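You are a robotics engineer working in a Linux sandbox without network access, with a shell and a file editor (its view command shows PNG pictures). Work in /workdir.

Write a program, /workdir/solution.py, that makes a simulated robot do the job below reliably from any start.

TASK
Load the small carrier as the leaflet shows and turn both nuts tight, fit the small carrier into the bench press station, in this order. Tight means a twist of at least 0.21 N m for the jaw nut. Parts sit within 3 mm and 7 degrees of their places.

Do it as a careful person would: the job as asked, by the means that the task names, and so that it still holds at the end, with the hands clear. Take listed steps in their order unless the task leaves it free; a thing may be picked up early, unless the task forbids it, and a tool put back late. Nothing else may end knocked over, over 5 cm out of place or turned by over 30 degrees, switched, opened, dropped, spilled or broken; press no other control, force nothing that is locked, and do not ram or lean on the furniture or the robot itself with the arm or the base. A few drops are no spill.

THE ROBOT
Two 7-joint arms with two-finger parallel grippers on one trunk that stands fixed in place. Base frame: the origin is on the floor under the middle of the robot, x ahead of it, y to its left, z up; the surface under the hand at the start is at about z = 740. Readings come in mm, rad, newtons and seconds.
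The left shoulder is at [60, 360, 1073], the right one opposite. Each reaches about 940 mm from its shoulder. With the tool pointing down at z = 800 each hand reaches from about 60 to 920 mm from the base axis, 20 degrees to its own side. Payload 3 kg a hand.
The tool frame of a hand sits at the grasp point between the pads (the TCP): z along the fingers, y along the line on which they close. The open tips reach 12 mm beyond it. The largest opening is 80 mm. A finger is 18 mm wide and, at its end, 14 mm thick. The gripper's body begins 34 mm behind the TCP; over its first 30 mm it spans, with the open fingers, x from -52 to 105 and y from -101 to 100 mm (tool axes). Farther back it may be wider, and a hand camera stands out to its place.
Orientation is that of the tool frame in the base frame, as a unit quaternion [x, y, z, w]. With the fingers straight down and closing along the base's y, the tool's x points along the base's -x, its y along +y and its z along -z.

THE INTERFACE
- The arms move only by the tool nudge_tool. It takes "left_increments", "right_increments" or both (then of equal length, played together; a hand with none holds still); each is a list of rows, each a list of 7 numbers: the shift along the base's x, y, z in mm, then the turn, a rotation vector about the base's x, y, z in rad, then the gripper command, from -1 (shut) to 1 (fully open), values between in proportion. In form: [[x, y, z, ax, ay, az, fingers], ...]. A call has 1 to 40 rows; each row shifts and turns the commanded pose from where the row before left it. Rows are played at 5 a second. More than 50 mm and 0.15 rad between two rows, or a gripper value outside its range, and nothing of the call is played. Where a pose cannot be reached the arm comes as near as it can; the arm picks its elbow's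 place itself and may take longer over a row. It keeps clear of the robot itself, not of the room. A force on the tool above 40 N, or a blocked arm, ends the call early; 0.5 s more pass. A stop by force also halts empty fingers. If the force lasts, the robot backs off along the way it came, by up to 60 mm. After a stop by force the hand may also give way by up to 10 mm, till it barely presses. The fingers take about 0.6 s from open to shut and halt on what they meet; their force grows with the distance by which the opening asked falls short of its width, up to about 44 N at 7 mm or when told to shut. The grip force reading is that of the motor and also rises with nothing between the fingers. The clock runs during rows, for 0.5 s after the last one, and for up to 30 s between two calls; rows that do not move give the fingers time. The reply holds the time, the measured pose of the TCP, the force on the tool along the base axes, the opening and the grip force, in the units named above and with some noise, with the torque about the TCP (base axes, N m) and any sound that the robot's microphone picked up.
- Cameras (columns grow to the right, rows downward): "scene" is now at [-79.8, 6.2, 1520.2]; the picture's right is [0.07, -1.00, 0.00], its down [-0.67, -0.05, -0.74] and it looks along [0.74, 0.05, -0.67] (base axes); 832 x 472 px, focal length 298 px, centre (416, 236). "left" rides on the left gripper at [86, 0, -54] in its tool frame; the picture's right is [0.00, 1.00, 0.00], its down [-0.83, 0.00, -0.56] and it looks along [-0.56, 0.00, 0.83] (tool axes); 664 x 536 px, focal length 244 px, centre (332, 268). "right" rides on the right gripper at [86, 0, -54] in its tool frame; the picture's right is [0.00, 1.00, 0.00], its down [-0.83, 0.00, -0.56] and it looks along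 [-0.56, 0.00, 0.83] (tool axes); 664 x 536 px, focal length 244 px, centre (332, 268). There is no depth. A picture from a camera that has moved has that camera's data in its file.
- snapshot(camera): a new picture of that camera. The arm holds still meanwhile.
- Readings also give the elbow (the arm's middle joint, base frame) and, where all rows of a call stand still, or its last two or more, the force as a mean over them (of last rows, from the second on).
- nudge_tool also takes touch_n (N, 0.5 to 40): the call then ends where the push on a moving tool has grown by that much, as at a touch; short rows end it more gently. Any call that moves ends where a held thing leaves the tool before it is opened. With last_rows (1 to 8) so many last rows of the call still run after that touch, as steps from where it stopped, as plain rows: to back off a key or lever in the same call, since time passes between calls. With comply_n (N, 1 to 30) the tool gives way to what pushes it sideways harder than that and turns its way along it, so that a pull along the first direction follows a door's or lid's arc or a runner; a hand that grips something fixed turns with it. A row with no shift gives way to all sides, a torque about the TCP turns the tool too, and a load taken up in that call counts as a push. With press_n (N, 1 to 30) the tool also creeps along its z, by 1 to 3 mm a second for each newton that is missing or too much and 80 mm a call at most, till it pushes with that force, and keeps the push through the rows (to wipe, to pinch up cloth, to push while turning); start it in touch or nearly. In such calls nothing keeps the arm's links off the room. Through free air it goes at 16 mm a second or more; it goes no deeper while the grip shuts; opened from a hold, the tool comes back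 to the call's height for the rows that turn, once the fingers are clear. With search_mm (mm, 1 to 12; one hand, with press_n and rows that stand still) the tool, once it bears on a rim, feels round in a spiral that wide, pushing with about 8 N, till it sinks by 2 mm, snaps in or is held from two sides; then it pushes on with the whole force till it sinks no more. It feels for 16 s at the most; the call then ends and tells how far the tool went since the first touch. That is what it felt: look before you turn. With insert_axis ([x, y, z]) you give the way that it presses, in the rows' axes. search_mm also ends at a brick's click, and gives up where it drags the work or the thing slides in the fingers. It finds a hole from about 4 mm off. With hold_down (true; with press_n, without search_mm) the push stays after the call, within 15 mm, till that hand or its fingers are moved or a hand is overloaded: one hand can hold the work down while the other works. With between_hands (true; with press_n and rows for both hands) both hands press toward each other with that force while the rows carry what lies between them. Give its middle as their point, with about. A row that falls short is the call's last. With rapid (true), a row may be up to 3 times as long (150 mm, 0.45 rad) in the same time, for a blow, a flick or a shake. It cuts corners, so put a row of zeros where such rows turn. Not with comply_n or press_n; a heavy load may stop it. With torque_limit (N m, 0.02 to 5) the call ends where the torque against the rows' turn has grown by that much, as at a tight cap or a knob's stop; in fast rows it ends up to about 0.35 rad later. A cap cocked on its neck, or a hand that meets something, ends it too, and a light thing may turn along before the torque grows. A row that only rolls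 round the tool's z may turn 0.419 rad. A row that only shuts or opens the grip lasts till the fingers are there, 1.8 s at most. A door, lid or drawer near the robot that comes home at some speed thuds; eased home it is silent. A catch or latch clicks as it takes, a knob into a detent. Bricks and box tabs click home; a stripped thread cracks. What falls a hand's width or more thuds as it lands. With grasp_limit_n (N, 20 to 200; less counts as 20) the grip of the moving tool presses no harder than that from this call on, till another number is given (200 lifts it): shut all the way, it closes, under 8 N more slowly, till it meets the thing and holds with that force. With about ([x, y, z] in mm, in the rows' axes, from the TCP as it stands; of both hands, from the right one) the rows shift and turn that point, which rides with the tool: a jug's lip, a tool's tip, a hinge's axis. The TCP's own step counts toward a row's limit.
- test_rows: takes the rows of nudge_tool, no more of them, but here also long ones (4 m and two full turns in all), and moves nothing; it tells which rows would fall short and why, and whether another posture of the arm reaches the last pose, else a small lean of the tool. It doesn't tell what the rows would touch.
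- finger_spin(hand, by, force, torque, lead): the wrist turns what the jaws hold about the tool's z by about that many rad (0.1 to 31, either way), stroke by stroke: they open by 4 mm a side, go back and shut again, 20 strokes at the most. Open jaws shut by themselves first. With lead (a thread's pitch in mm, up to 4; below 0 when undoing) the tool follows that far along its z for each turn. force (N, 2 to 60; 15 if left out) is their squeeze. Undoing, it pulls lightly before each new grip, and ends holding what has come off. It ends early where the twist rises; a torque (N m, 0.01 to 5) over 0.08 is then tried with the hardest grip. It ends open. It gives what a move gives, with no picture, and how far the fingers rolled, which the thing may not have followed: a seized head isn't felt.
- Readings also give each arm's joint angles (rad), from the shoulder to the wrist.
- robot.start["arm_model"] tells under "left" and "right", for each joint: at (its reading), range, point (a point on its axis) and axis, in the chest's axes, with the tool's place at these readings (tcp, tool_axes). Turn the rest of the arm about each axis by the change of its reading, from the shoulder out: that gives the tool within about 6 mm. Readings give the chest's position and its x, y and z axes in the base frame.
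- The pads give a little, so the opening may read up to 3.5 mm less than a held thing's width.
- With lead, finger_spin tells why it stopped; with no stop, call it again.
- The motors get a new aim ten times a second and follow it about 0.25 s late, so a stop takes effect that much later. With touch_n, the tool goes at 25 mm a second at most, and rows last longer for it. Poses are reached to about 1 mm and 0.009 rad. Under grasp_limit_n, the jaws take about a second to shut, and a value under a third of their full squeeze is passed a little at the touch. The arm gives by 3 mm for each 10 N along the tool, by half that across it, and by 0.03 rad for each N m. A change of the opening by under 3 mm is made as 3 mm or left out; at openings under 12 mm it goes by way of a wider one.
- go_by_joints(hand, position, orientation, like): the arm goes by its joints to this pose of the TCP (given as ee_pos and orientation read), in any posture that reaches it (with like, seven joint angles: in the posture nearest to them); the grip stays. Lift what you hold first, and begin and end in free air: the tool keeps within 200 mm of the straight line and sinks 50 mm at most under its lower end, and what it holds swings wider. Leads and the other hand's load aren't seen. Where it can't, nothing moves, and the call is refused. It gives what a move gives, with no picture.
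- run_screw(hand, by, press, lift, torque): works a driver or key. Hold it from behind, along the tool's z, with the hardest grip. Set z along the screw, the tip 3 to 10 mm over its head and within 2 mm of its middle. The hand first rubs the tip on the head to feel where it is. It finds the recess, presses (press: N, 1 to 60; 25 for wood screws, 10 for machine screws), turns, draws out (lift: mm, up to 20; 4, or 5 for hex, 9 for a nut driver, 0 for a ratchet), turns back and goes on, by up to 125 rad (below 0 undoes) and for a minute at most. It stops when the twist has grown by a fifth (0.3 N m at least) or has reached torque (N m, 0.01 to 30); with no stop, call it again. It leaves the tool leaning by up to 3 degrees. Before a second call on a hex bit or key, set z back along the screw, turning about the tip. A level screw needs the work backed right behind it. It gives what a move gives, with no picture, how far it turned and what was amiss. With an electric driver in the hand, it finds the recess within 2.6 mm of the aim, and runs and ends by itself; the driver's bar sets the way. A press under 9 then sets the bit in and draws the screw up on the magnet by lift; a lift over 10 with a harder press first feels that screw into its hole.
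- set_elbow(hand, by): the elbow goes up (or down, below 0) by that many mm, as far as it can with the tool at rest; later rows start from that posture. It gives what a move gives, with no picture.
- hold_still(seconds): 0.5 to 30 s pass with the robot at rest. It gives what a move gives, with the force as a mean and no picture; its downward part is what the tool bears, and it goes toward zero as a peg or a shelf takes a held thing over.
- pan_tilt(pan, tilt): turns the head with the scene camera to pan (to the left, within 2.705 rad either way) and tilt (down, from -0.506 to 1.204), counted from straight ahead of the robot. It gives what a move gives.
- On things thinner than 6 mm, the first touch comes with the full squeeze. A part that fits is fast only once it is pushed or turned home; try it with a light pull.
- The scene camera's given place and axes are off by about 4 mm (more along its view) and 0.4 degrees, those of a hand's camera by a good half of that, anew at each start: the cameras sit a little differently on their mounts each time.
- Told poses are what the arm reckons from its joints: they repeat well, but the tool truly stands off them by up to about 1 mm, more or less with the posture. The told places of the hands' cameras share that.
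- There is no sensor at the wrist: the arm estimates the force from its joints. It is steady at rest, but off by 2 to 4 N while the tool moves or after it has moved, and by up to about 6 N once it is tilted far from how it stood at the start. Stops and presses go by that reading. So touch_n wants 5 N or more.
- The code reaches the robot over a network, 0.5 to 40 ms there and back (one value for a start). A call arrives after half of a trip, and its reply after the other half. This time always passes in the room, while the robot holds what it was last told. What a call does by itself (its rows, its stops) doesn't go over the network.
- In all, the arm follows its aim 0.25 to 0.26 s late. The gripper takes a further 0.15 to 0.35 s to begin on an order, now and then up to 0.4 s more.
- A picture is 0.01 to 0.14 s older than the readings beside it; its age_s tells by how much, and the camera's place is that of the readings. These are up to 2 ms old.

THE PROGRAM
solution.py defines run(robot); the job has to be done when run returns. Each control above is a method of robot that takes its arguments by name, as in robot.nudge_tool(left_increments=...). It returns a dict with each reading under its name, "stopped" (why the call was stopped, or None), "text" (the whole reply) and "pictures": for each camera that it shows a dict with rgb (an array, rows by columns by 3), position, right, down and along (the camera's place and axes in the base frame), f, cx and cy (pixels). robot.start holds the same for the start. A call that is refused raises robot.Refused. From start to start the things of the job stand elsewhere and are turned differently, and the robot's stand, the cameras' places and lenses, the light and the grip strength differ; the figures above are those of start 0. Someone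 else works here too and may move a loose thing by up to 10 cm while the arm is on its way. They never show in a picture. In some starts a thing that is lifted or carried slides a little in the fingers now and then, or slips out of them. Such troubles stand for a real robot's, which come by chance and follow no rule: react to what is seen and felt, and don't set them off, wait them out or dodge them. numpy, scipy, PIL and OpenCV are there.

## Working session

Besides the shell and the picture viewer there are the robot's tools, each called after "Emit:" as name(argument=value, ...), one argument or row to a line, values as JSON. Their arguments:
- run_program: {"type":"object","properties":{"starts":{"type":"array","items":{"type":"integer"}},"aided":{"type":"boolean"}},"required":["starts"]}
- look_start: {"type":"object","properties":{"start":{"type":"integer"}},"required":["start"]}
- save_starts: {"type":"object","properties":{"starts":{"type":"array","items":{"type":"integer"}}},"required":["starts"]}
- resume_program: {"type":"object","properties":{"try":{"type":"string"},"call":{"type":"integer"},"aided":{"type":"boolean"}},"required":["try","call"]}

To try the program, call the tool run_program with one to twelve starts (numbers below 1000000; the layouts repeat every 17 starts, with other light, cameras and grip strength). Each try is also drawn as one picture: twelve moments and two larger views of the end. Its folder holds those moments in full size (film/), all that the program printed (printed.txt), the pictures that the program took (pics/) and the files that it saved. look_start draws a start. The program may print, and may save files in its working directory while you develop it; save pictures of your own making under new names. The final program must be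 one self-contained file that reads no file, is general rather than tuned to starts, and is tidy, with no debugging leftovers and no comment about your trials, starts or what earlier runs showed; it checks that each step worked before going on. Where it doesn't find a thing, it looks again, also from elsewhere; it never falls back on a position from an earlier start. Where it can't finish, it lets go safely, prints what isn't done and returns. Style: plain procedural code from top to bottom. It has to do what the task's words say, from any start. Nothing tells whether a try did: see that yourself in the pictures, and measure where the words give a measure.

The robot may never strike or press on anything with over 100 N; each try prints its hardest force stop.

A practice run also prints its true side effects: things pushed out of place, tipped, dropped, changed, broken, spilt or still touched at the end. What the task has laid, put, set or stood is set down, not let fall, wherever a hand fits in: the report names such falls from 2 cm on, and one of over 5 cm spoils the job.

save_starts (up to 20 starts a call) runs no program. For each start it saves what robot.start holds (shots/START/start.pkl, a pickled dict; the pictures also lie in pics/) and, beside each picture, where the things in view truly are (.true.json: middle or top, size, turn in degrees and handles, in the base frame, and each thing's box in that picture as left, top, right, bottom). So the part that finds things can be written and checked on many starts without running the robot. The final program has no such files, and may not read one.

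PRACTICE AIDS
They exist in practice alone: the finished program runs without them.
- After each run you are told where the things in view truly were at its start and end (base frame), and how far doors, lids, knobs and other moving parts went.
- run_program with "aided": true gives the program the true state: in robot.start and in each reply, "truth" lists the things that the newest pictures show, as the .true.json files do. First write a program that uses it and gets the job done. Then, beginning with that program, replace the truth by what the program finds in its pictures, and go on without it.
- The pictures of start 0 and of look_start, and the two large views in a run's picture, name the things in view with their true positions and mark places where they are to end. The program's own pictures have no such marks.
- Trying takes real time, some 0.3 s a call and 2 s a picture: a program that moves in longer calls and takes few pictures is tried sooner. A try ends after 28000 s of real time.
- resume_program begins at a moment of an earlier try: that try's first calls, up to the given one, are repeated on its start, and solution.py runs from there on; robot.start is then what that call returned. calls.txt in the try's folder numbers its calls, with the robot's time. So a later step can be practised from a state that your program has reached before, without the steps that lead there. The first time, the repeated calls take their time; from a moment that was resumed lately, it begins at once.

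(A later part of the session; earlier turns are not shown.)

```bash
cd /workdir && cat src/b_vision.py
```

```text
# ---------------------------------------------------------------- matching shapes to pictures
# A view has the picture, the camera's pose and lens, and the solids that may hide a thing.

HAND_ROW = 446
DIRECTIONS = 8


def pixels(view, points):
    """Where points given in the camera's axes lie in the picture."""
    return view["centre"] + view["f"] * points[..., :2] / np.maximum(points[..., 2:], 1.0)


def in_picture(view, spots):
    height, width = view["rgb"].shape[:2]
    return ((spots[..., 0] > 3) & (spots[..., 0] < width - 3)
            & (spots[..., 1] > 3) & (spots[..., 1] < min(HAND_ROW, height - 3)))


def unhidden(points, eye, solids):
    planes, firsts = np.vstack(solids), np.cumsum([0] + [len(solid) for solid in solids[:-1]])
    room = -0.35 - planes[:, 3] - points @ planes[:, :3].T
    rate = (eye - points) @ planes[:, :3].T
    rate[abs(rate) < 1e-9] = 1e-9
    enters = np.maximum.reduceat(np.where(rate < 0, room / rate, 0), firsts, axis=1)
    leaves = np.minimum.reduceat(np.where(rate > 0, room / rate, 1), firsts, axis=1)
    return (np.maximum(enters, 0) >= np.minimum(leaves, 1)).all(1)


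def seen_edges(view, shape, pose):
    """The edge points that nothing hides: in the shape's axes, in the camera's, and their normals in the picture."""
    eye = moved(inverse(pose), view["camera"][:3, 3])
    edges = [shape["edges"]]
    for x, y, radius, bottom, top in shape["rods"]:
        bearing = np.arctan2(eye[1] - y, eye[0] - x)
        graze = np.arccos(min(1.0, radius / max(np.hypot(eye[0] - x, eye[1] - y), 1e-6)))
        for angle in (bearing + graze, bearing - graze):
            at = (x + radius * np.cos(angle), y + radius * np.sin(angle))
            edges.append(line((*at, bottom), (*at, top), max(2.0, (top - bottom) / 12)))
    edges = np.vstack(edges)
    for solids in (shape["solids"], [planes @ pose for planes in view["solids"]]):
        if solids:
            edges = edges[unhidden(edges[:, :3], eye, solids)]
    relative = inverse(view["camera"]) @ pose
    points = moved(relative, edges[:, :3])
    along = pixels(view, points + 0.1 * edges[:, 3:] @ relative[:3, :3].T) - pixels(view, points)
    normals = np.stack([along[:, 1], -along[:, 0]], 1) / (np.linalg.norm(along, axis=1, keepdims=True) + 1e-12)
    ahead = points[:, 2] > 15
    return edges[ahead, :3], points[ahead], normals[ahead]


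def edge_offsets(view, spots, normals, reach):
    """For each spot: how far along its normal the likeliest edge lies, and how clear that edge is (0 to 1)."""
    steps = np.arange(-reach - 2, reach + 2.01, 0.5)
    across = np.stack([-normals[:, 1], normals[:, 0]], 1)
    strips = []
    for aside in (-1.2, 0, 1.2):
        grid = (spots[:, None] + steps[:, None] * normals[:, None] + aside * across[:, None] - 0.5).astype(np.float32)
        strips.append(cv2.remap(view["rgb"], grid[..., 0], grid[..., 1], cv2.INTER_CUBIC,
                                borderMode=cv2.BORDER_REPLICATE))
    profile = np.mean(strips, 0)
    slope = 2 * np.linalg.norm(gaussian_filter1d(profile, 1.0, axis=1, order=1), axis=2)
    askew = np.linalg.norm(strips[2] - strips[0], axis=2) / 2.4
    clear = np.clip((slope - askew) / (5 + 0.05 * profile.mean(2)) - 0.25, 0, 1)
    peak = (slope >= np.roll(slope, 1, 1)) & (slope > np.roll(slope, -1, 1)) & (abs(steps) <= reach)
    merit = peak * clear * slope ** 0.3 * np.exp(-(steps / reach) ** 2)
    rows, best = np.arange(len(spots)), np.clip(merit.argmax(1), 1, len(steps) - 2)
    before, top, after = slope[rows, best - 1], slope[rows, best], slope[rows, best + 1]
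    fine = np.clip(0.5 * (before - after) / np.minimum(before - 2 * top + after, -1e-6), -1, 1)
    return steps[best] + 0.5 * fine, clear[rows, best] * peak[rows, best]


def matches(view, shape, pose, reach):
    """A row for each visible edge point: how six small changes of the pose move it, its offset and its clearness."""
    local, points, normals = seen_edges(view, shape, pose)
    spots = pixels(view, points)
    keep = in_picture(view, spots)
    if keep.sum() < max(12, 0.25 * len(keep)):
        return np.zeros((0, 8))
    local, points, normals, spots = local[keep], points[keep], normals[keep], spots[keep]
    pull = np.hstack([normals, -(normals * points[:, :2]).sum(1, keepdims=True) / points[:, 2:]])
    pull = pull * view["f"] / points[:, 2:] @ (inverse(view["camera"]) @ pose)[:3, :3]
    return np.column_stack([pull, np.radians(np.cross(local, pull)), *edge_offsets(view, spots, normals, reach)])


def fit(views, shape, pose, spread, reaches=(4, 3, 2, 2, 2)):
    """Refines a pose that is known to within spread (three shifts and three turns in its own axes).

    Returns the pose and the share of the shape's visible edges that the pictures bear out.
    """
    start, change, share = pose, np.zeros(6), 0.0
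    stiffness = 1 / np.square(np.array(spread, float))
    for reach in reaches:
        rows = np.vstack([matches(view, shape, pose, reach) for view in views])
        if not len(rows):
            return start, 0.0
        slopes, offsets, clear = rows[:, :6], rows[:, 6], rows[:, 7]
        weights = 2 * clear / (1 + (offsets / (0.4 * reach)) ** 2) ** 2
        change += np.linalg.solve(slopes.T @ (slopes * weights[:, None]) + np.diag(stiffness),
                                  slopes.T @ (weights * offsets) - stiffness * change)
        pose = start @ shift(*change[:3]) @ turn(*change[3:])
        share = np.mean(np.minimum(2 * clear, 1) * np.clip(1.6 - abs(offsets), 0, 1))
    return pose, share


def edge_maps(view):
    """For each direction, a picture of how clear an edge of that direction is near each pixel."""
    if "maps" not in view:
        smooth = cv2.GaussianBlur(view["rgb"], (0, 0), 0.7)
        right, down = cv2.Sobel(smooth, -1, 1, 0) / 8, cv2.Sobel(smooth, -1, 0, 1) / 8
        slopes = [np.linalg.norm(right * np.cos(a) + down * np.sin(a), axis=2)
                  for a in np.linspace(0, np.pi, DIRECTIONS, endpoint=False)]
        maps = []
        for k, slope in enumerate(slopes):
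            clear = np.maximum(slope - 1.3 * slopes[k - DIRECTIONS // 2] - 1, 0)
            clear = (clear / (clear + 2 + 0.03 * smooth.mean(2))).astype(np.float32)
            maps.append(cv2.GaussianBlur(cv2.dilate(clear, np.ones((3, 3), np.uint8)), (0, 0), 1.0))
        view["maps"] = np.array(maps)
    return view["maps"]


def merits(view, shape, pose, shifts):
    """How well the shape matches the picture at each of the given shifts of a pose (base axes)."""
    _, points, normals = seen_edges(view, shape, pose)
    if len(points) < 12:
        return np.zeros(len(shifts))
    some = np.unique(np.linspace(0, len(points) - 1, 90).astype(int))
    ways = np.round(np.arctan2(normals[some, 1], normals[some, 0]) / np.pi * DIRECTIONS).astype(int) % DIRECTIONS
    spots = pixels(view, points[some] + (shifts @ view["camera"][:3, :3])[:, None])
    inside = in_picture(view, spots)
    spots = (spots * inside[..., None]).astype(int)
    return np.where(inside, edge_maps(view)[ways, spots[..., 1], spots[..., 0]], 0.1).sum(1) / (len(some) + 8)


def pixel_size(views, pose):
    return min(np.linalg.norm(pose[:3, 3] - view["camera"][:3, 3]) / view["f"] for view in views)


def grid_of(axes, half_widths, gap):
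    steps = [np.linspace(-half, half, 1 + 2 * int(half / gap + 0.9)) for half in half_widths]
    return np.stack(np.meshgrid(*steps), -1).reshape(-1, len(steps)) @ np.array(axes, float)


def likeliest(trials, count):
    """The poses of the best trials (merit, pose), no more than two of them at one place."""
    poses = []
    for _, pose in sorted(trials, key=lambda trial: -trial[0]):
        if len(poses) < count and sum(np.linalg.norm(pose[:3, 3] - other[:3, 3]) < 8 for other in poses) < 2:
            poses.append(pose)
    return poses


def search(views, shape, poses, axes, half_widths, spread):
    """Tries each pose, shifted along the axes, and refines the likeliest. Returns the best pose and its share."""
    trials = []
    for pose in poses:
        shifts = grid_of(axes, half_widths, 2.4 * pixel_size(views, pose))
        merit = sum(merits(view, shape, pose, shifts) for view in views)
        trials.append((merit.max(), shift(*shifts[merit.argmax()]) @ pose))
    best = max(likeliest(trials, 10), key=lambda start: fit(views, shape, start, spread)[1])
    nudges = [np.multiply(axis, by * pixel_size(views, best)) for axis in axes for by in (-5, -2.5, 2.5, 5)]
    return max((fit(views, shape, shift(*nudge) @ best, spread) for nudge in [np.zeros(3)] + nudges),
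               key=lambda found: found[1])


def tiles(radius):
    """The middles of tiles that cover a square, and half a tile's width."""
    count = int(np.ceil(radius / 25))
    middles = (2 * np.arange(count) + 1 - count) * radius / count
    return [shift(x, y) for x in middles for y in middles], radius / count


def search_level(view, shape, guess, radius, yaws):
    """Searches the level of guess, within radius of it and at the given turns from it."""
    middles, half = tiles(radius)
    poses = [middle @ guess @ turn(z=yaw) for middle in middles for yaw in yaws]
    height = 0.002 * np.linalg.norm(guess[:3, 3] - view["camera"][:3, 3])
    return search([view], shape, poses, np.eye(3)[:2], (half, half), (4, 4, height, 0.1, 0.1, 4))


def lens_pose(view, tool, opening):
    """Where a hand's camera truly sits on its tool, from how it sees the two pads."""
    pads = pad_edges(opening)
    view = dict(view, camera=tool @ LENS, solids=[])
    across, downward, along = view["camera"][:3, :3].T
    poses = [shift(*along * depth) @ tool for depth in range(-12, 13, 2)]
    pose, share = search([view], pads, poses, [across, downward], (8, 8), (2, 2, 2, 0.15, 0.15, 0.15))
    pose, share = fit([view], pads, pose, (2, 2, 2, 0.15, 0.15, 0.15))
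    return inverse(pose) @ view["camera"], share
```

```bash
cd /workdir && cat src/c_motion.py
```

```text
# ---------------------------------------------------------------- arms

rig = {"opening": {}, "lens": {}}
TRAVEL_HEIGHT = 900.0
WIDER, LOOSE = 17.0, 10.0


def reading(hand, name):
    return rig["readings"][f"{hand}_{name}"]


def tool_pose(hand):
    pose = shift(*reading(hand, "ee_pos"))
    pose[:3, :3] = Rotation.from_quat(reading(hand, "orientation")).as_matrix()
    return pose


def bearing(hand, pose):
    x, y, _ = pose[:3, 3] - SHOULDER[hand]
    return np.degrees(np.arctan2(y, x))


def middle_yaw(hand, pose):
    """The tool's yaw at which the wrist is in the middle of its range."""
    return bearing(hand, pose) - 45 * SIDE[hand]


def coordinates(hand, pose):
    """A tool pose as place, lean and yaw, with the yaw counted within the wrist's range."""
    yaw, middle = yaw_of(pose @ DOWN), middle_yaw(hand, pose)
    lean = Rotation.from_matrix((pose @ DOWN @ turn(z=-yaw))[:3, :3]).as_rotvec(degrees=True)
    return np.array([*pose[:3, 3], *lean[:2], middle + wrapped(yaw - middle)])


def pose_from(x, y, z, lean_x, lean_y, yaw):
    return shift(x, y, z) @ turn(lean_x, lean_y) @ turn(z=yaw) @ DOWN


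def spare_reach(hand, pose):
    """How much farther the arm could stretch with the tool at this pose."""
    to_shoulder = SHOULDER[hand] - moved(pose, (0, 0, -207))
    along = to_shoulder @ pose[:3, 2]
    return 719 - np.hypot(np.linalg.norm(to_shoulder - along * pose[:3, 2]) - 88, along)


def within_reach(hand, pose):
    """The pose, leaned toward the shoulder as far as is needed and raised so that no finger dips."""
    outward = turn(z=bearing(hand, pose))
    for lean in np.arange(0, 30, 0.5):
        leaned = outward @ turn(y=-lean) @ outward.T @ pose
        leaned[:3, 3] = pose[:3, 3] + (0, 0, 0.7 * lean)
        if spare_reach(hand, leaned) > 3:
            return leaned
    raise RuntimeError(f"a place is out of the {hand} hand's reach")


def play(hand, steps, **options):
    """Plays rows of shifts and turns. Returns whether they ran to their end."""
    rows = [[*map(float, step), rig["opening"][hand] / 40 - 1] for step in steps]
    for first in range(0, len(rows), 40):
        rig["readings"] = rig["robot"].nudge_tool(**{f"{hand}_increments": rows[first:first + 40]}, **options)
        if rig["readings"]["stopped"]:
            return False
    return True


def move(hand, *poses, step=45.0, swing=8.0, **options):
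    """Takes the tool through poses, by at most step mm and swing degrees a row."""
    last, steps = tool_pose(hand), []
    for pose in poses:
        start = coordinates(hand, last)
        way = coordinates(hand, pose) - start
        count = int(max(np.linalg.norm(way[:3]) / step, np.linalg.norm(way[3:]) / swing)) + 1
        for k in range(1, count + 1):
            now = pose_from(*(start + way * k / count))
            steps.append([*(now - last)[:3, 3], *Rotation.from_matrix(now[:3, :3] @ last[:3, :3].T).as_rotvec()])
            last = now
    return play(hand, steps, **options)


def rise(hand, by, step=10.0):
    return move(hand, shift(z=by) @ tool_pose(hand), step=step)


def sink_to(hand, pose, heights=(5, 2.5, 0)):
    """Comes down to a pose in short stages, each of which makes up for what the one before it missed."""
    for height in heights:
        move(hand, shift(z=height) @ pose, step=5)


def travel(hand, pose, opening=None):
    """Goes to a pose by way of a height that clears everything on the bench."""
    if opening is not None:
        rig["opening"][hand] = opening
    here = tool_pose(hand)
    if alike(here, pose, 15, 15):
        return move(hand, pose, step=20)
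    over = [shift(z=TRAVEL_HEIGHT - end[2, 3]) @ end for end in (here, pose)]
    return move(hand, *[top for top, end in zip(over, (here, pose)) if end[2, 3] < TRAVEL_HEIGHT], pose, step=35)


def park(hand):
    aside = pose_from(480, 360 * SIDE[hand], 1000, 0, 0, 0)
    if apart(tool_pose(hand), aside) > 10:
        travel(hand, aside, 80)


def make_way_for(hand):
    park("left" if hand == "right" else "right")


def grip(hand, opening, **options):
    rig["opening"][hand] = opening
    play(hand, np.zeros((2, 6)), **options)


def holding(hand, width):
    return rig["opening"][hand] == 0 and abs(reading(hand, "grip_width") - width + 0.6) < 3


def let_go(hand):
    """Opens the fingers, after setting down whatever is still between them."""
    width = reading(hand, "grip_width")
    if rig["opening"][hand] == 0 and width > 2:
        move(hand, shift(z=TABLE + 12 - tool_pose(hand)[2, 3]) @ tool_pose(hand), step=2, touch_n=6)
        grip(hand, min(80, width + LOOSE))
    rise(hand, 35)


def pause(seconds=0.5):
    rig["readings"] = rig["robot"].hold_still(seconds=seconds)


def look(hand):
    """A view from a hand's camera. The first one with open fingers also calibrates it."""
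    pause()
    picture = rig["robot"].snapshot(camera=hand)["pictures"][hand]
    opening = reading(hand, "grip_width")
    told = Rotation.from_matrix(np.stack([picture[axis] for axis in ("right", "down", "along")], 1))
    tool = shift(*reading(hand, "ee_pos"))
    tool[:3, :3] = told.as_matrix() @ LENS[:3, :3].T
    view = {"rgb": np.asarray(picture["rgb"], np.float32), "f": picture["f"], "tool": tool,
            "centre": np.array([picture["cx"], picture["cy"]]),
            "solids": placed(finger_solids(opening), tool)["solids"]}
    if hand not in rig["lens"] and opening > 75:
        lens, share = lens_pose(view, tool, opening)
        if share > 0.8:
            rig["lens"][hand] = lens
    view["camera"] = tool @ rig["lens"].get(hand, LENS)
    return view


def behind(view, *things):
    """The view, with things (shape, pose) added to what may hide something."""
    return dict(view, solids=view["solids"] + [solid for thing in things for solid in placed(*thing)["solids"]])


# ---------------------------------------------------------------- keeping clear
# A relief is a map of the heights of what stands on the bench, one cell for each square mm.

RELIEF_CORNER, RELIEF_SIZE = np.array([300, -600]), (900, 1600)
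HEADROOM = 12.0
STEEPEST = 54.0


def relief_of(things):
    relief = np.full(RELIEF_SIZE, TABLE, np.float32)
    solids = [corners for thing in things for corners in placed(*thing)["corners"]]
    for corners in sorted(solids, key=lambda corners: corners[:, 2].max()):
        cells = np.round(corners[:, :2] - RELIEF_CORNER).astype(np.int32)
        cv2.fillConvexPoly(relief, cv2.convexHull(cells[:, ::-1].copy()), corners[:, 2].max())
    return relief


def ground(relief, points):
    cells = np.clip(points[..., :2] - RELIEF_CORNER + 0.5, 0, np.subtract(RELIEF_SIZE, 1)).astype(int)
    return relief[cells[..., 0], cells[..., 1]]


def overlap(relief, pose, points):
    """How far points that ride on a pose must rise to be clear of the relief."""
    points = moved(pose, points)
    return (ground(relief, points) - points[:, 2]).max()


def comfortable(hand, pose, slack=0.0):
    """Whether the arm reaches a pose with its wrist neither at the end of its turn nor stretched straight."""
    wound = abs(coordinates(hand, pose)[5] - middle_yaw(hand, pose))
    outward = pose[:3, 2] @ turn(z=bearing(hand, pose))[:3, 0]
    lean = tilt_of(pose @ DOWN)
    return (lean < STEEPEST and spare_reach(hand, pose) > 3 + slack and wound + lean / 2 < 162 - slack
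            and -0.4 + slack / 150 < outward < 0.64 - slack / 150)


def usable(hand, pose, opening, relief, slack=0.0):
    return comfortable(hand, pose, slack) and overlap(relief, pose, hand_points(opening)) < 0.5


def low_route(hand, stops, points, relief):
    """Coordinates of waypoints along the stops, each as low as keeps the points clear."""
    places = [coordinates(hand, stop) for stop in stops]
    route = [places[0]]
    for start, end in zip(places, places[1:]):
        count = int(max(np.linalg.norm((end - start)[:2]) / 22, np.linalg.norm((end - start)[3:]) / 8)) + 1
        route += list(np.linspace(start, end, 5 * count + 1)[1:])
    clear = [place[2] + overlap(relief, pose_from(*place), points) + HEADROOM for place in route]
    route, clear = np.array(route[::5]), maximum_filter1d(clear, 17, mode="nearest")[::5]
    clear[[0, -1]] = np.maximum(clear, route[:, 2])[[0, -1]]
    route[:, 2] = np.minimum(np.maximum.accumulate(clear), np.maximum.accumulate(clear[::-1])[::-1])
    return route
```

```bash
cd /workdir && sed -n 1,390p src/d_task.py
```

```text
# ---------------------------------------------------------------- the job's things
# A part is gripped across its own x, with the camera on the side of its y.
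# body: half x, half y, bottom and top of what the fingers close on; grip: the TCP over the part's bottom;
# entry: how far over its seat it first meets the stack; rest: how far over it the hand lets go;
# fallen: the turns at which it comes to rest when it doesn't stand.

LYING, FLAT, UPSIDE_DOWN = turn(x=90), turn(z=-90) @ turn(y=90), turn(x=180)
PARTS = {
    "dowel": dict(body=(6, 6, 0, 26.4), grip=(0, 0, 23), entry=9, rest=0, fallen=[LYING]),
    "pad": dict(body=(26, 48, 0, 8), grip=(0, 5, 13), entry=17, rest=5.5, fallen=[]),
    "side plate": dict(body=(2.7, 25, 0, 34), grip=(0, 0, 41), entry=16, rest=0, fallen=[FLAT]),
    "head": dict(body=(23, 35.8, 37, 54), grip=(0, 0, 50), entry=29, rest=0, fallen=[]),
    "jaw": dict(body=(18, 80, 0, 10), grip=(0, 0, 13), entry=24, rest=0, fallen=[]),
    "nut": dict(body=(15, 15, 5.6, 14.6), grip=(0, 0, 13.5), entry=7, rest=0, fallen=[LYING, turn(x=38), UPSIDE_DOWN]),
    "guide": dict(body=(5.8, 5.8, 0, 40), grip=(0, 0, 38), entry=24, rest=0, fallen=[LYING]),
    "drift": dict(body=(7.7, 7.7, 13, 33), grip=(0, 0, 27), entry=13, rest=0, fallen=[LYING, UPSIDE_DOWN]),
}
ROUND = ("dowel", "nut", "guide", "drift")
REVERSIBLE = ("dowel", "guide")
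BOARDS = {"left": "head board", "right": "jaw board"}

# The leaflet's order: name, kind, hand, place on that hand's board, seat in the carrier (x, y, z, yaw).
STACK = [
    ("left dowel", "dowel", "left", (-105, 30, 4), (0, 32, 3, 20)),
    ("right dowel", "dowel", "left", (-105, 75, 4), (0, -32, 3, 160)),
    ("nylon pad", "pad", "left", (60, -62, 14), (0, 0, 12, 0)),
    ("far side plate", "side plate", "left", (-45, -50, 4), (43.5, 0, 3, 0)),
    ("near side plate", "side plate", "left", (-45, 50, 4), (-43.5, 0, 3, 0)),
    ("finned head", "head", "left", (60, 62, 14), (0, 0, 20, 0)),
    ("clamp jaw", "jaw", "right", (62, 0, 18), (0, 0, 74, 180)),
    ("left nut", "nut", "right", (-5.5, -40, 18), (0, 66, 91, 180)),
    ("right nut", "nut", "right", (-5.5, 40, 18), (0, -66, 91, 180)),
]
TOOLS = [
    ("left guide", "guide", "right", (-65, 66, 4), (0, 18, 60, 180)),
    ("right guide", "guide", "right", (-65, 22, 4), (0, -18, 60, 180)),
    ("left drift", "drift", "right", (-65, -22, 5), (0, 18, 87, 180)),
    ("right drift", "drift", "right", (-65, -66, 5), (0, -18, 87, 180)),
]
NUTS = ["left nut", "right nut"]
JAW_AT_NUTS = 31.0
JAW_TOP = 84.0
PITCH = 1.25
TWIST = 0.28
BED, BED_EDGE = 30.0, -73.5
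WORK_PLACE, BEFORE_BED, NOSE_ON_BED = -320.0, -162.0, -101.5
TOWER = box(50, 0, 90, 110, BED, 600)

ACROSS = turn(z=-90) @ DOWN
TIPPING = shift(z=16) @ ACROSS @ turn(y=52)
BY_BLOCK = shift(-66, 0, 25) @ DOWN
BY_BAR = shift(-107, 0, 24.5) @ turn(y=-20) @ DOWN
BY_CAP = shift(-151, 0, 28) @ turn(y=-30) @ DOWN
BY_JAW = shift(0, 0, 86) @ ACROSS

bench = {}      # the poses of the press, the boards and the carrier
waiting = {}    # the parts on the boards: kind, board and place on it
loaded = {}     # the parts in the carrier: kind and seat
held = {}       # the part in the fingers: kind, width and pose in the tool frame


def stack(without=None):
    """The shape of the carrier with what has been loaded."""
    return joined(SHAPES["carrier"],
                  *[placed(SHAPES[kind], seat) for name, (kind, seat) in loaded.items() if name != without])


def things():
    """What stands on the bench, as shapes with their poses."""
    return ([(stack(), bench["carrier"]), (TOWER, bench["press"])]
            + [(SHAPES[name], bench[name]) for name in ("press", *BOARDS.values())]
            + [(SHAPES[kind], bench[board] @ place) for kind, board, place in waiting.values()])


def width_of(kind):
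    return 2 * PARTS[kind]["body"][0]


def corners_of(kind):
    return np.vstack(SHAPES[kind]["corners"])


def middle_of(kind, pose):
    return shift(*moved(pose, (0, 0, corners_of(kind)[:, 2].max() / 2)))


def usual_grasp(kind):
    return shift(*PARTS[kind]["grip"]) @ ACROSS


def equals(kind, pose):
    """The pose, and the others in which a part looks the same."""
    ends = [pose] + ([pose @ shift(z=PARTS[kind]["body"][3]) @ UPSIDE_DOWN] if kind in REVERSIBLE else [])
    spins = sorted(range(-150, 181, 30), key=abs) if kind in ROUND else (0, 180)
    return [end @ turn(z=spin) for end in ends for spin in spins]


def resting(kind, stance):
    """A part's pose when it rests at that turn with its middle over the origin."""
    x, y, _ = middle_of(kind, stance)[:3, 3]
    return shift(-x, -y, -moved(stance, corners_of(kind))[:, 2].min()) @ stance


# ---------------------------------------------------------------- finding things

def overviews(hand, guess):
    """Views from above of the surroundings of a pose, each from another place."""
    for aside_x, aside_y in ((0, 0), (-70, 80), (-70, -80), (-130, 0)):
        x, y = min(guess[0, 3] - 30, 690) + aside_x, guess[1, 3] + aside_y
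        travel(hand, within_reach(hand, pose_from(x, y, 975, 0, 14, 0)), 80)
        yield look(hand)


def find(hand, name):
    """Finds the press, a board or the carrier, standing level within 150 mm of where it is thought to be."""
    shape, least = (stack(), 0.55) if name == "carrier" else (SHAPES[name], 0.85 if name == "jaw board" else 0.75)
    for view in overviews(hand, bench[name]):
        pose, share = search_level(view, shape, bench[name], 150, range(-44, 45, 4))
        if share > least:
            bench[name] = upright(*pose[:2, 3], TABLE, yaw_of(pose))
            return
    raise RuntimeError(f"the {name} was not found")


def survey():
    for hand, name, x, y in (("right", "jaw board", 720, -180), ("left", "head board", 720, 360),
                             ("left", "press", 940, 90), ("left", "carrier", 720, 90)):
        if name != "jaw board":
            park("right")
        bench[name] = upright(x, y, TABLE)
        find(hand, name)
    for name, kind, hand, place, seat in STACK + TOOLS:
        waiting[name] = (kind, BOARDS[hand], upright(*place, seat[3]))


def follow_carrier(view, without=None):
    """Brings the carrier's pose up to date from a close view. Returns whether it was seen."""
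    for radius, yaws, least in ((6, (-2, 0, 2), 0.5), (120, range(-30, 31, 3), 0.6)):
        pose, share = search_level(view, stack(without), bench["carrier"], radius, yaws)
        if share > least:
            bench["carrier"] = upright(*pose[:2, 3], TABLE, yaw_of(pose))
            return True
    return False


def over_carrier(hand, place, opening):
    """Takes the open hand to a place given in the carrier's axes, and makes sure that the carrier is there."""
    for _ in range(5):
        before = bench["carrier"]
        travel(hand, within_reach(hand, before @ place), opening)
        if not follow_carrier(look(hand)):
            find(hand, "carrier")
        elif apart(before @ place, bench["carrier"] @ place) < 4:
            move(hand, within_reach(hand, shift(z=-4) @ bench["carrier"] @ place), step=5)
            return
    raise RuntimeError("the carrier can't be seen clearly")


def over_part(hand, kind, pose):
    """Takes the open hand over a standing part. Returns its pose as seen from there, or None if it isn't seen."""
    for _ in range(4):
        travel(hand, within_reach(hand, shift(z=32) @ pose @ usual_grasp(kind)), width_of(kind) + WIDER)
        seen, share = search_level(behind(look(hand), *things()), SHAPES[kind], pose, 14,
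                                   [0] if kind in ROUND else range(-9, 10, 3))
        if share < 0.6:
            return None
        seen = upright(*seen[:2, 3], pose[2, 3], yaw_of(pose if kind in ROUND else seen))
        if apart(seen, pose) < 5:
            return seen
        pose = seen
    return None


def twins(kind):
    """The middles of the other parts of a kind."""
    return ([middle_of(kind, bench[board] @ place) for other, board, place in waiting.values() if other == kind]
            + [middle_of(kind, bench["carrier"] @ seat) for other, seat in loaded.values() if other == kind])


def sightings(views, kind, centre, relief):
    """The poses within 100 mm of a place at which a part is likeliest to be resting."""
    rests = [turn(z=yaw) @ resting(kind, stance) for stance in [np.eye(4)] + PARTS[kind]["fallen"]
             for yaw in ([0] if kind in ROUND and abs(stance[2, 2]) > 0.99 else
                         range(0, 360, 10) if stance[2, 2] < 0.99 and kind not in REVERSIBLE else range(0, 180, 6))]
    middles, half = tiles(100)
    together, alone = [], []
    for middle in middles:
        place = middle @ upright(*centre[:2, 3], TABLE)
        shifts = grid_of(np.eye(3)[:2], (half, half), 2 * pixel_size(views, place))
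        shifts[:, 2] = ground(relief, moved(place, shifts)) - TABLE
        free = np.all([np.linalg.norm((moved(place, shifts) - twin[:3, 3])[:, :2], axis=1) > 9
                       for twin in twins(kind)], axis=0)
        for rest in rests:
            merit = free * np.array([merits(view, SHAPES[kind], place @ rest, shifts) for view in views])
            for trials, score in [(together, merit.mean(0))] + [(alone, single) for single in merit]:
                trials.append((score.max(), shift(*shifts[score.argmax()]) @ place @ rest))
    return likeliest(together, 10) + likeliest(alone, 5)


def refine(views, kind, pose, leans):
    """The best match of a part near a pose, at any of the given leans from it, and its share."""
    middle = middle_of(kind, pose)
    poses = [middle @ turn(x, y, z) @ inverse(middle) @ pose for x in leans for y in leans for z in (-7, 0, 7)]
    pose, share = search(views, SHAPES[kind], poses, np.eye(3), (5, 5, 8), (3, 3, 3, 8, 8, 8))
    if any(np.linalg.norm((middle_of(kind, pose) - twin)[:3, 3]) < 8 for twin in twins(kind)):
        return pose, 0.0
    return pose, share


def close_views(hand, middle, relief):
    """Views of a place from near by and from three sides."""
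    for wound in (-120, 0, 120):
        above = within_reach(hand, pose_from(*middle[:2, 3], middle[2, 3] + 60, 0, 0, middle_yaw(hand, middle) + wound))
        higher = max(0, overlap(relief, above, hand_points(80)) + HEADROOM)
        if higher < 100:
            travel(hand, shift(z=higher) @ above, 80)
            yield behind(look(hand), *things())


def hand_for_side(hand, pose):
    """The given hand, or the other one where the pose lies well on that one's side."""
    return "left" if pose[1, 3] > 165 else "right" if pose[1, 3] < -150 else hand


def hand_for(hand, pose):
    hand = hand_for_side(hand, pose)
    make_way_for(hand)
    return hand


def look_round(hand, place):
    """Finds the carrier and the boards anew, if they stand near a place."""
    for name in ("carrier", *BOARDS.values()):
        if apart(bench[name], place) < 220:
            find(hand_for(hand, bench[name]), name)


def find_loose(hand, name, kind, lost, guesses):
    """Finds a part that has fallen or been moved, beginning where it was lost."""
    relief = relief_of(things())
    elsewhere = [bench["press"] @ shift(x, y) for x in (-350, -160) for y in range(-320, 631, 190)]
    for centre in [lost] + sorted(elsewhere, key=lambda centre: apart(centre, lost)):
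        views = [view for _, view in zip(range(3), overviews(hand_for(hand, centre), centre))]
        poses = sightings(views, kind, centre, relief) + [guess for guess in guesses if apart(guess, centre) < 150]
        views = [behind(view, *things()) for view in views]
        found = sorted((refine(views, kind, pose, (-30, -15, 0, 15, 30)) for pose in poses), key=lambda found: -found[1])
        checked = []
        for pose, share in found:
            middle = middle_of(kind, pose)
            if share < 0.45 or len(checked) == 3 or any(apart(middle, other) < 15 for other in checked):
                continue
            checked.append(middle)
            views = list(close_views(hand_for(hand, middle), middle, relief))
            if views:
                pose, share = refine(views, kind, pose, (-8, 0, 8))
                if share > 0.65:
                    return pose
    raise RuntimeError(f"the {name} was not found")


# ---------------------------------------------------------------- choosing a grip
# A hold is a part's pose in the tool frame.

def hold_for_seat(hand, kind, seat, hold, width, relief):
    """The hold, counted so that the hand fits over the seat; None where it fits in no way."""
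    grasp, usual = inverse(hold), usual_grasp(kind)
    as_usual = alike(grasp, usual, 6, 8) and grasp[2, 3] > usual[2, 3] - 2
    for same in equals(kind, hold):
        tool = bench["carrier"] @ seat @ inverse(same)
        if comfortable(hand, tool) if as_usual else usable(hand, tool, width + LOOSE, relief, 5):
            return same
    return None


def hold_for_bench(kind, hold, width):
    """A hold, a pose of rest (standing if that can be) and the grasp to follow it; None where there is no way."""
    for stance, then in zip([np.eye(4)] + PARTS[kind]["fallen"][:1], (usual_grasp(kind), TIPPING)):
        rest = resting(kind, stance)
        same = min(equals(kind, hold), key=lambda same: tilt_of(rest @ inverse(same) @ DOWN))
        tool = rest @ inverse(same)
        if tilt_of(tool @ DOWN) < STEEPEST and moved(tool, hand_points(width + LOOSE))[:, 2].min() > 0.5:
            return same, rest, then
    return None


def pinches(hand, kind, pose, relief):
    """The ways to close the fingers on a part as it lies: how awkward each is, the tool's pose and the width."""
    half_x, half_y, bottom, top = PARTS[kind]["body"]
    halves = np.array([half_x, half_y, (top - bottom) / 2])
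    body = pose @ shift(z=(top + bottom) / 2)
    if kind in ROUND:
        body = body @ turn(z=np.degrees(np.arctan2(-body[2, 0], body[2, 1])))
    spins = range(0, 180, 30) if kind in ROUND and abs(body[2, 2]) > 0.97 else [0]
    for frame_, axis, sign in [(body @ turn(z=spin), axis, sign) for spin in spins for axis in range(3) for sign in (1, -1)]:
        closing = sign * frame_[:3, axis]
        if abs(closing[2]) > 0.65 or halves[axis] > 30 or (kind in ROUND and axis == 1):
            continue
        spans = halves * ((0, 0, 1) if kind in ROUND and axis == 0 else (0.8, 0.8, 0) if kind in ROUND else 1 - np.eye(3)[axis])
        face = moved(frame_, grid_of(np.eye(3), spans, 1.5))
        sideways = np.cross(closing, (0, 0, -1)) / np.linalg.norm(closing[:2])
        square = frame_.copy()
        square[:3, :3] = np.stack([sideways, closing, np.cross(sideways, closing)], 1)
        for lean in (0, 18, -18, 35, -35, 52):
            for aside in range(-25, 26, 5):
                tool = square @ shift(aside) @ turn(y=lean) @ shift(z=-3)
                if not comfortable(hand, tool, 5):
                    continue
                tool = tool @ shift(z=min(0, 29 + moved(inverse(tool) @ pose, corners_of(kind))[:, 2].min()))
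                higher = max(0, overlap(relief, tool, hand_points(2 * halves[axis] + WIDER)) + 0.6)
                tool = shift(*square[:3, 2] * higher / square[2, 2]) @ tool
                x, _, z = moved(inverse(tool), face).T
                bite = np.min([9 - abs(x), 11.5 - z, z + 4], axis=0).max()
                if bite > 2:
                    off_middle = np.linalg.norm(moved(inverse(tool @ shift(z=4)), body[:3, 3])[:1])
                    yield abs(lean) / 20 + off_middle / 5 - min(bite, 6) + 3 * (axis > 0), tool, 2 * halves[axis]


def choose_grasp(hand, kind, pose, seat, skip):
    """The part's pose, a tool pose and the width to grip: for the seat if that can be, else to set the part right."""
    relief = relief_of(things())
    if tilt_of(pose) < 2.5:
        pose = upright(*pose[:3, 3], yaw_of(pose))
    choices = []
    for same in equals(kind, pose):
        tool = same @ usual_grasp(kind)
        if tilt_of(same) < 30 and usable(hand, within_reach(hand, tool), width_of(kind) + WIDER, relief):
            if not skip:
                return same, tool, width_of(kind)
            choices.append((-100, same, tool, width_of(kind)))
    for awkward, tool, width in pinches(hand, kind, pose, maximum_filter(relief, 5)):
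        hold = inverse(tool) @ pose
        on_bench = hold_for_bench(kind, hold, width)
        if hold_for_seat(hand, kind, seat, hold, width, relief) is not None:
            choices.append((awkward, pose, tool, width))
        elif on_bench is not None:
            choices.append((awkward + (50 if on_bench[2] is TIPPING else 5), pose, tool, width))
    if not choices:
        raise RuntimeError(f"a {kind} lies where the fingers can't get at it")
    return sorted(choices, key=lambda choice: choice[0])[skip % len(choices)][1:]


def room_for(hand, kind, grasps, relief):
    """A free, level spot near the hand at which it can use the given grasps."""
    footprint = grid_of(np.eye(3)[:2], [np.linalg.norm(corners_of(kind), axis=1).max() + 6] * 2, 2)
    spots = [bench["press"] @ shift(x, y) for x in range(-400, -149, 25) for y in range(-375, 626, 25)]
    for spot in sorted(spots, key=lambda spot: apart(spot, tool_pose(hand))):
        heights = ground(relief, moved(spot, footprint))
        if np.ptp(heights) > 0.1 or apart(spot, bench["carrier"]) < 140 or hand_for_side(hand, spot) != hand:
            continue
        for yaw in range(0, 360, 20):
            place = upright(*spot[:2, 3], heights[0], yaw)
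            if all(usable(hand, place @ grasp, 70, relief, 12) for grasp in grasps):
                return place
    raise RuntimeError(f"there is no room to set a {kind} down")


# ---------------------------------------------------------------- loading

def draw_closer(hand, jaw, by):
    """Hooks both fingers behind a jaw that lies too far off to be gripped, and draws it closer."""
    outward = jaw if abs(wrapped(yaw_of(jaw) - bearing(hand, jaw))) < 90 else jaw @ turn(z=180)
    hook = outward @ shift(31, 0, 17.5) @ turn(y=-35) @ turn(z=180) @ DOWN
    travel(hand, shift(z=30) @ hook, 44)
    if not move(hand, hook, step=6, touch_n=10):
        rise(hand, 1.5)
    move(hand, shift(*-(by + 6) * outward[:3, 0]) @ tool_pose(hand), step=4, touch_n=30)
    move(hand, shift(*5 * outward[:3, 0]) @ tool_pose(hand), shift(z=40) @ hook, step=12)
    return shift(*-by * outward[:3, 0]) @ jaw


def pick(hand, kind, pose, square, width):
    """Closes the fingers on a part from a tool pose that is square to it. Returns whether they hold it."""
    grasp = within_reach(hand, square)
    back = np.array([0, 0, 1]) - square[2, 1] * square[:3, 1]
    travel(hand, shift(*28 * back) @ grasp, width + WIDER)
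    move(hand, shift(*24 * back) @ grasp)
    move(hand, grasp, step=10, touch_n=8)
    if tool_pose(hand)[2, 3] < grasp[2, 3] + 3:
        grip(hand, 0)
        if holding(hand, width):
            missed = inverse(square) @ tool_pose(hand)
            pitch = np.degrees(np.arctan2(missed[0, 2], missed[2, 2]))
            held.update(kind=kind, width=width,
                        hold=inverse(square @ shift(missed[0, 3], 0, missed[2, 3]) @ turn(y=pitch)) @ pose)
            return True
        grip(hand, width + WIDER)
    rise(hand, 35)
    return False
```

```bash
cd /workdir && sed -n 390,750p src/d_task.py
```

```text
    return False


def carry(hand, goal):
    """Takes the held part to a pose by the lowest way that is clear. Returns whether it is still held."""
    here, there = tool_pose(hand), goal @ inverse(held["hold"])
    if not alike(here, there, 15, 15):
        low, high = corners_of(held["kind"]).min(0) - (5, 5, 0), corners_of(held["kind"]).max(0) + (5, 5, 0)
        points = np.vstack([hand_points(held["width"]), moved(held["hold"], box_points(*zip(low, high), 3))])
        detour, relief = shift(*(bench["carrier"] @ shift(110) - there)[:2, 3]) @ there, relief_of(things())
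        ways = [[here, there]] + ([[here, detour, there]] if comfortable(hand, detour, 5) else [])
        route = min((low_route(hand, way, points, relief) for way in ways), key=lambda route: route[:, 2].max() + len(route))
        move(hand, pose_from(*route[0]), step=8)
        if holding(hand, held["width"]):
            move(hand, *[pose_from(*waypoint) for waypoint in route[1:]], step=25)
    if holding(hand, held["width"]):
        move(hand, there, step=12)
    return holding(hand, held["width"])


def see_hold(view):
    """Brings the hold up to date from a picture: as it was, unless the part has clearly slid."""
    tool, shape, hold = view["tool"], SHAPES[held["kind"]], held["hold"]
    into_part = np.kron(np.eye(2), abs(hold[:3, :3].T))
    pose, share = fit([view], shape, tool @ hold, into_part @ (0.5, 0.2, 0.3, 0.7, 0.5, 0.2))
    poses = [tool @ turn(y=pitch) @ hold for pitch in range(-24, 25, 3)]
    level = np.cross(tool[:3, 1], (0, 0, 1))
    slid, slid_share = search([view], shape, poses, (np.cross(level, tool[:3, 1]), level), (14, 2),
                              into_part @ (1.5, 0.3, 2, 1.5, 3, 0.5))
    if slid_share > max(share + 0.12, 0.55):
        held["hold"] = inverse(tool) @ slid
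    elif share > 0.5:
        held["hold"] = inverse(tool) @ pose


def line_up(hand, seat):
    """Holds the part just over its seat, true to it by sight. Returns whether it is there."""
    entrance = shift(z=PARTS[held["kind"]]["entry"]) @ seat
    if not carry(hand, shift(z=11) @ bench["carrier"] @ entrance):
        return False
    view = look(hand)
    if not holding(hand, held["width"]):
        return False
    see_hold(behind(view, (stack(), bench["carrier"])))
    if not follow_carrier(behind(view, (SHAPES[held["kind"]], view["tool"] @ held["hold"]))):
        return False
    hover = bench["carrier"] @ entrance @ inverse(held["hold"])
    if not alike(hover, tool_pose(hand), 4, 3):
        return False
    sink_to(hand, shift(z=2) @ hover)
    return holding(hand, held["width"])


def insert(hand, seat, circling):
    """Lowers a lined-up part onto its seat, circling by that many mm as it enters. Returns whether it got there."""
    def height():
        return (tool_pose(hand) @ held["hold"])[2, 3] - TABLE - seat[2, 3] - rest

    rest = PARTS[held["kind"]]["rest"]
    if circling:
        turns = np.arange(25) * np.pi / 3.5
        radii = circling * np.minimum(1, np.minimum(turns, turns[::-1]) / 2)
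        path_down = np.stack([radii * np.cos(turns), radii * np.sin(turns), np.linspace(0, -5, 25)], 1)
        play(hand, np.hstack([np.diff(path_down, axis=0), np.zeros((24, 3))]), touch_n=14)
    if holding(hand, held["width"]):
        move(hand, shift(z=-height() - 2) @ tool_pose(hand), step=3, touch_n=7)
    if holding(hand, held["width"]) and height() > max(2, rest):
        play(hand, np.zeros((12, 6)), press_n=9, insert_axis=[0, 0, -1])
    return holding(hand, held["width"]) and height() < max(2.5, rest)


def put_on_seat(hand, seat):
    """Puts the held part on its seat and lets go. Returns whether it did."""
    circlings = [0, 1.3, 2, 2.8]
    for _ in range(10):
        hold = hold_for_seat(hand, held["kind"], seat, held["hold"], held["width"], relief_of(things()))
        if hold is None or not circlings or not holding(hand, held["width"]):
            break
        held["hold"] = hold
        if line_up(hand, seat) and insert(hand, seat, circlings.pop(0)):
            if PARTS[held["kind"]]["rest"]:
                rise(hand, 1.5)
            grip(hand, held["width"] + LOOSE)
            rise(hand, 30)
            return True
    return False


def put_on_bench(hand, place):
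    """Sets the part down, if it is still held, where it can be gripped anew. Returns where it last stood."""
    way = hold_for_bench(held["kind"], held["hold"], held["width"])
    if way is not None and holding(hand, held["width"]):
        held["hold"], rest, then = way
        place = room_for(hand, held["kind"], (rest @ inverse(held["hold"]), then), relief_of(things())) @ rest
        if carry(hand, shift(z=14) @ place):
            see_hold(look(hand))
            sink_to(hand, shift(z=3) @ place @ inverse(held["hold"]))
    let_go(hand)
    return place


def on_seat(kind, pose, seat):
    place = bench["carrier"] @ seat
    return any(alike(same, place, 2.5, 17 if kind in ROUND else 4) and tilt_of(same) < 5
               and abs(same[2, 3] - place[2, 3]) < 2.5 for same in equals(kind, pose))


def seen_seated(hand, kind, seat):
    """Whether the picture shows a part on its seat."""
    view = look(hand)
    follow_carrier(behind(view, (SHAPES[kind], bench["carrier"] @ seat)))
    view, place = behind(view, (stack(), bench["carrier"])), bench["carrier"] @ seat
    pose, share = search([view], SHAPES[kind], [place], (place[:3, 2], place[:3, 0]), (3, 1), (0.5, 0.4, 3, 1, 1, 1))
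    return share > 0.55 and on_seat(kind, pose, seat)


def load(name, hand, seat):
    """Brings a part from its board to its seat, taking it up again wherever it has fallen."""
    kind, board, home = waiting.pop(name)
    make_way_for(hand)
    last, misses = bench[board] @ home, 0
    pose = over_part(hand, kind, last)
    for _ in range(12):
        if pose is None:
            lost = tool_pose(hand)
            look_round(hand, lost)
            pose = find_loose(hand, name, kind, lost, [last, bench[board] @ home, bench["carrier"] @ seat])
            hand = hand_for(hand, pose)
            if on_seat(kind, pose, seat):
                break
        last, pose = pose, None
        room = (inverse(bench[board]) @ last)[0, 3] - JAW_AT_NUTS
        if kind == "jaw" and spare_reach(hand, last @ usual_grasp(kind)) < 0 and tilt_of(last) < 2.5 and room > 5:
            pose = over_part(hand, kind, draw_closer(hand, last, min(room, 40)))
        elif not pick(hand, kind, *choose_grasp(hand, kind, last, seat, misses)):
            misses += 1
        elif put_on_seat(hand, seat):
            if seen_seated(hand, kind, seat):
                break
        else:
            last, misses = put_on_bench(hand, last), 0
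    else:
        raise RuntimeError(f"the {name} could not be put on its seat")
    loaded[name] = (kind, seat)


# ---------------------------------------------------------------- the carrier on the bench

def take_hold(grasp, width, opening):
    """Grips the carrier with the left hand."""
    make_way_for("left")
    for _ in range(3):
        over_carrier("left", shift(z=40) @ grasp, opening)
        target = within_reach("left", bench["carrier"] @ grasp)
        move("left", target, step=10, touch_n=8)
        if tool_pose("left")[2, 3] < target[2, 3] + 3:
            grip("left", 0)
            if holding("left", width):
                return
            grip("left", opening)
        rise("left", 40)
    raise RuntimeError("the carrier could not be gripped")


def slide_carrier(along):
    """Slides the carrier by its handle till it stands square before the press, that far along the press's x."""
    place = bench["press"] @ shift(along)
    for _ in range(5):
        if alike(bench["carrier"], place, 12, 5):
            return
        grasp, width = (BY_BAR, 28) if loaded else (BY_BLOCK, 32)
        take_hold(grasp, width, 56)
        grasp_now = inverse(bench["carrier"]) @ tool_pose("left")
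        move("left", shift(z=0.5) @ place @ grasp_now, step=10, swing=2.5)
        reached = tool_pose("left") @ inverse(grasp_now)
        bench["carrier"] = upright(*reached[:2, 3], TABLE, yaw_of(reached))
        grip("left", 56)
        rise("left", 40)
        over_carrier("left", shift(z=60) @ grasp, 56)
    raise RuntimeError("the carrier could not be brought before the press")


# ---------------------------------------------------------------- nuts

def roll(angle, swing, lead=0.0, **options):
    """Turns the right tool about the vertical, following a thread of that lead."""
    count = int(abs(angle) / swing) + 1
    return play("right", [[0, 0, lead * angle / 360 / count, 0, 0, np.radians(angle / count)]] * count, **options)


def around_nut(name):
    """Puts the open fingers round a nut, with the wrist wound back. Returns the nut's gap to the jaw."""
    def grasp():
        centre = bench["carrier"] @ loaded[name][1] @ shift(z=15)
        return pose_from(*centre[:3, 3], 0, 0, middle_yaw("right", centre) + 150)

    if apart(tool_pose("right"), grasp()) > 5:
        over_carrier("right", inverse(bench["carrier"]) @ shift(z=30) @ grasp(), width_of("nut") + WIDER)
        move("right", grasp(), step=10, touch_n=8)
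    else:
        roll((coordinates("right", grasp()) - coordinates("right", tool_pose("right")))[5], 23)
    view = look("right")
    if not follow_carrier(view, without=name):
        raise RuntimeError("the carrier can't be seen clearly")
    seat = loaded[name][1]
    pose, share = search([behind(view, (stack(without=name), bench["carrier"]))], SHAPES["nut"],
                         [bench["carrier"] @ seat], [(0, 0, 1)], [4], (0.4, 0.4, 3, 0.1, 0.1, 0.1))
    if share < 0.5:
        raise RuntimeError(f"the {name} is not on its stud")
    loaded[name] = ("nut", upright(*seat[:2, 3], max(pose[2, 3] - TABLE, JAW_TOP)))
    if np.linalg.norm((grasp() - tool_pose("right"))[:3, 3]) > 0.9:
        move("right", grasp())
    return pose[2, 3] - TABLE - JAW_TOP


def run_down(name):
    """Runs a nut down to just over the jaw; any farther, and one nut alone would tip the jaw."""
    for _ in range(12):
        gap = around_nut(name)
        if gap < 1.3:
            return
        angle = min(300, (gap - 0.8) / PITCH * 360)
        grip("right", 0)
        roll(-angle, 23, PITCH)
        grip("right", width_of("nut") + WIDER)
        loaded[name] = ("nut", shift(z=-angle / 360 * PITCH) @ loaded[name][1])
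    raise RuntimeError(f"the {name} does not run down")


def tighten(name):
    """Turns a nut till it resists, and on till the fingers slip. Returns whether it was tight from the start."""
    around_nut(name)
    grip("right", 0)
    start, idle, twists = tool_pose("right"), reading("right", "ft_torque")[2], [0.0]
    resists = not roll(-280, 8, PITCH, torque_limit=TWIST)
    turned = coordinates("right", start)[5] - coordinates("right", tool_pose("right"))[5]
    for _ in range(6 if resists and turned < 270 else 0):
        roll(-4, 5)
        twists.append(reading("right", "ft_torque")[2])
    grip("right", width_of("nut") + WIDER)
    idle = (idle + reading("right", "ft_torque")[2]) / 2
    return resists and turned < 30 and max(twists) - idle > TWIST - 0.02


def tighten_nuts():
    """Turns both nuts tight with the right hand, while the left one holds the carrier."""
    slide_carrier(WORK_PLACE)
    take_hold(BY_CAP, 40, 60)
    for name in NUTS:
        run_down(name)
    tight = 0
    for name in NUTS[::-1] * 7:
        tight = tight + 1 if tighten(name) else 0
        if tight == 2:
            break
    else:
        raise RuntimeError("the nuts do not get tight")
    rise("right", 60, step=20)
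    grip("left", 60)
    rise("left", 50)


# ---------------------------------------------------------------- the press

def tipped(angle):
    """The carrier with its nose raised by that angle and its handle's cap on the bench."""
    return shift(-153) @ turn(y=-angle) @ shift(153, 0, -2)


def see_at_press():
    """Looks at the carrier and the press together. Returns the carrier's pose in the press's axes."""
    press = bench["press"]
    along = (inverse(press) @ bench["carrier"])[0, 3]
    stances = [np.eye(4), shift(z=BED)] + [tipped(angle) for angle in range(3, 16, 2)]
    poses = [press @ shift(along + x) @ turn(z=yaw) @ stance
             for x in (-40, 0, 40) for yaw in range(-6, 7, 2) for stance in stances]
    for aside in (0, 50, -50):
        travel("left", press @ shift(min(along - 100, -235), aside, 190) @ turn(y=-5) @ DOWN, 80)
        view = look("left")
        pose, share = search([view], stack(), poses, press[:3, :2].T, (20, 15), (4, 4, 1.5, 1.5, 1.5, 3))
        if share > 0.5:
            bench["carrier"] = pose
            press, share = fit([behind(view, (stack(), pose))], SHAPES["press"], press, (2, 2, 0.7, 0.1, 0.1, 0.3))
            if share > 0.6:
                bench["press"] = upright(*press[:2, 3], TABLE, yaw_of(press))
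            return inverse(bench["press"]) @ pose
    find("left", "carrier")
    return inverse(bench["press"]) @ bench["carrier"]


def nose_onto_bed():
    """Takes the carrier by its jaw, tips it up on its cap and rests its nose on the press's bed."""
    target = bench["carrier"] @ BY_JAW
    travel("left", target @ shift(z=-30), 54)
    move("left", target @ shift(z=-8), target @ shift(z=4), step=4, touch_n=6)
    rise("left", 1.5)
    grip("left", 0)
    if holding("left", width_of("jaw")):
        grasp = inverse(bench["carrier"]) @ tool_pose("left")
        start = (inverse(bench["press"]) @ bench["carrier"])[0, 3]
        for along, angle, options in ((start, 14, dict(step=3)), (NOSE_ON_BED, 14, dict(step=6)),
                                      (NOSE_ON_BED, 9.5, dict(step=2, touch_n=12))):
            if holding("left", width_of("jaw")):
                move("left", bench["press"] @ shift(along) @ tipped(angle) @ grasp, **options)
        bench["carrier"] = tool_pose("left") @ inverse(grasp)
    grip("left", 54)
    move("left", tool_pose("left") @ shift(z=-55), step=12)


def push_home(force):
    """Takes the carrier by its handle, levels it and slides it to the stop."""
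    target = bench["carrier"] @ BY_BAR
    travel("left", shift(-15, 0, 45) @ target, 52)
    move("left", shift(-10, 0, 30) @ target, step=10)
    move("left", target, step=8, touch_n=8)
    grip("left", 0)
    if holding("left", 28):
        start = (inverse(bench["press"]) @ bench["carrier"])[0, 3]
        move("left", bench["press"] @ shift(start, 0, BED + 1.5) @ BY_BAR, step=3, swing=1)
        if holding("left", 28):
            move("left", bench["press"] @ shift(7, 0, BED + 1) @ BY_BAR, step=5, touch_n=force)
        stop = (inverse(bench["press"]) @ tool_pose("left") @ inverse(BY_BAR))[0, 3]
        for back in (1.5, 2.2, 2.2):
            move("left", bench["press"] @ shift(stop - back, 0, BED) @ BY_BAR)
        bench["carrier"] = tool_pose("left") @ inverse(BY_BAR)
    grip("left", 52)
    move("left", shift(-25, 0, 60) @ tool_pose("left"), step=12)


def fit_into_press():
    slide_carrier(BEFORE_BED)
    for attempt in range(9):
        at = see_at_press()
        nose = moved(at, (54, 0, 0))
        if alike(at, shift(0.5), 2.5, 2.5) and abs(at[2, 3] - BED) < 3:
            return
        if nose[0] > BED_EDGE + 12 and nose[2] > BED - 2:
            push_home(min(15 + 2 * attempt, 25))
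        elif tilt_of(at) < 2.5 and not alike(at, shift(BEFORE_BED + 12), 30, 7):
            slide_carrier(BEFORE_BED)
        else:
            nose_onto_bed()
    raise RuntimeError("the carrier does not go home in the press")


# ---------------------------------------------------------------- the job

def run(robot):
    rig.update(robot=robot, readings=robot.start, opening={"left": 80, "right": 80}, lens={})
    survey()
    slide_carrier(WORK_PLACE)
    for name, _, hand, _, seat in STACK:
        load(name, hand, upright(*seat))
    tighten_nuts()
    for name, _, hand, _, seat in TOOLS:
        load(name, hand, upright(*seat))
    fit_into_press()
    park("left")
```

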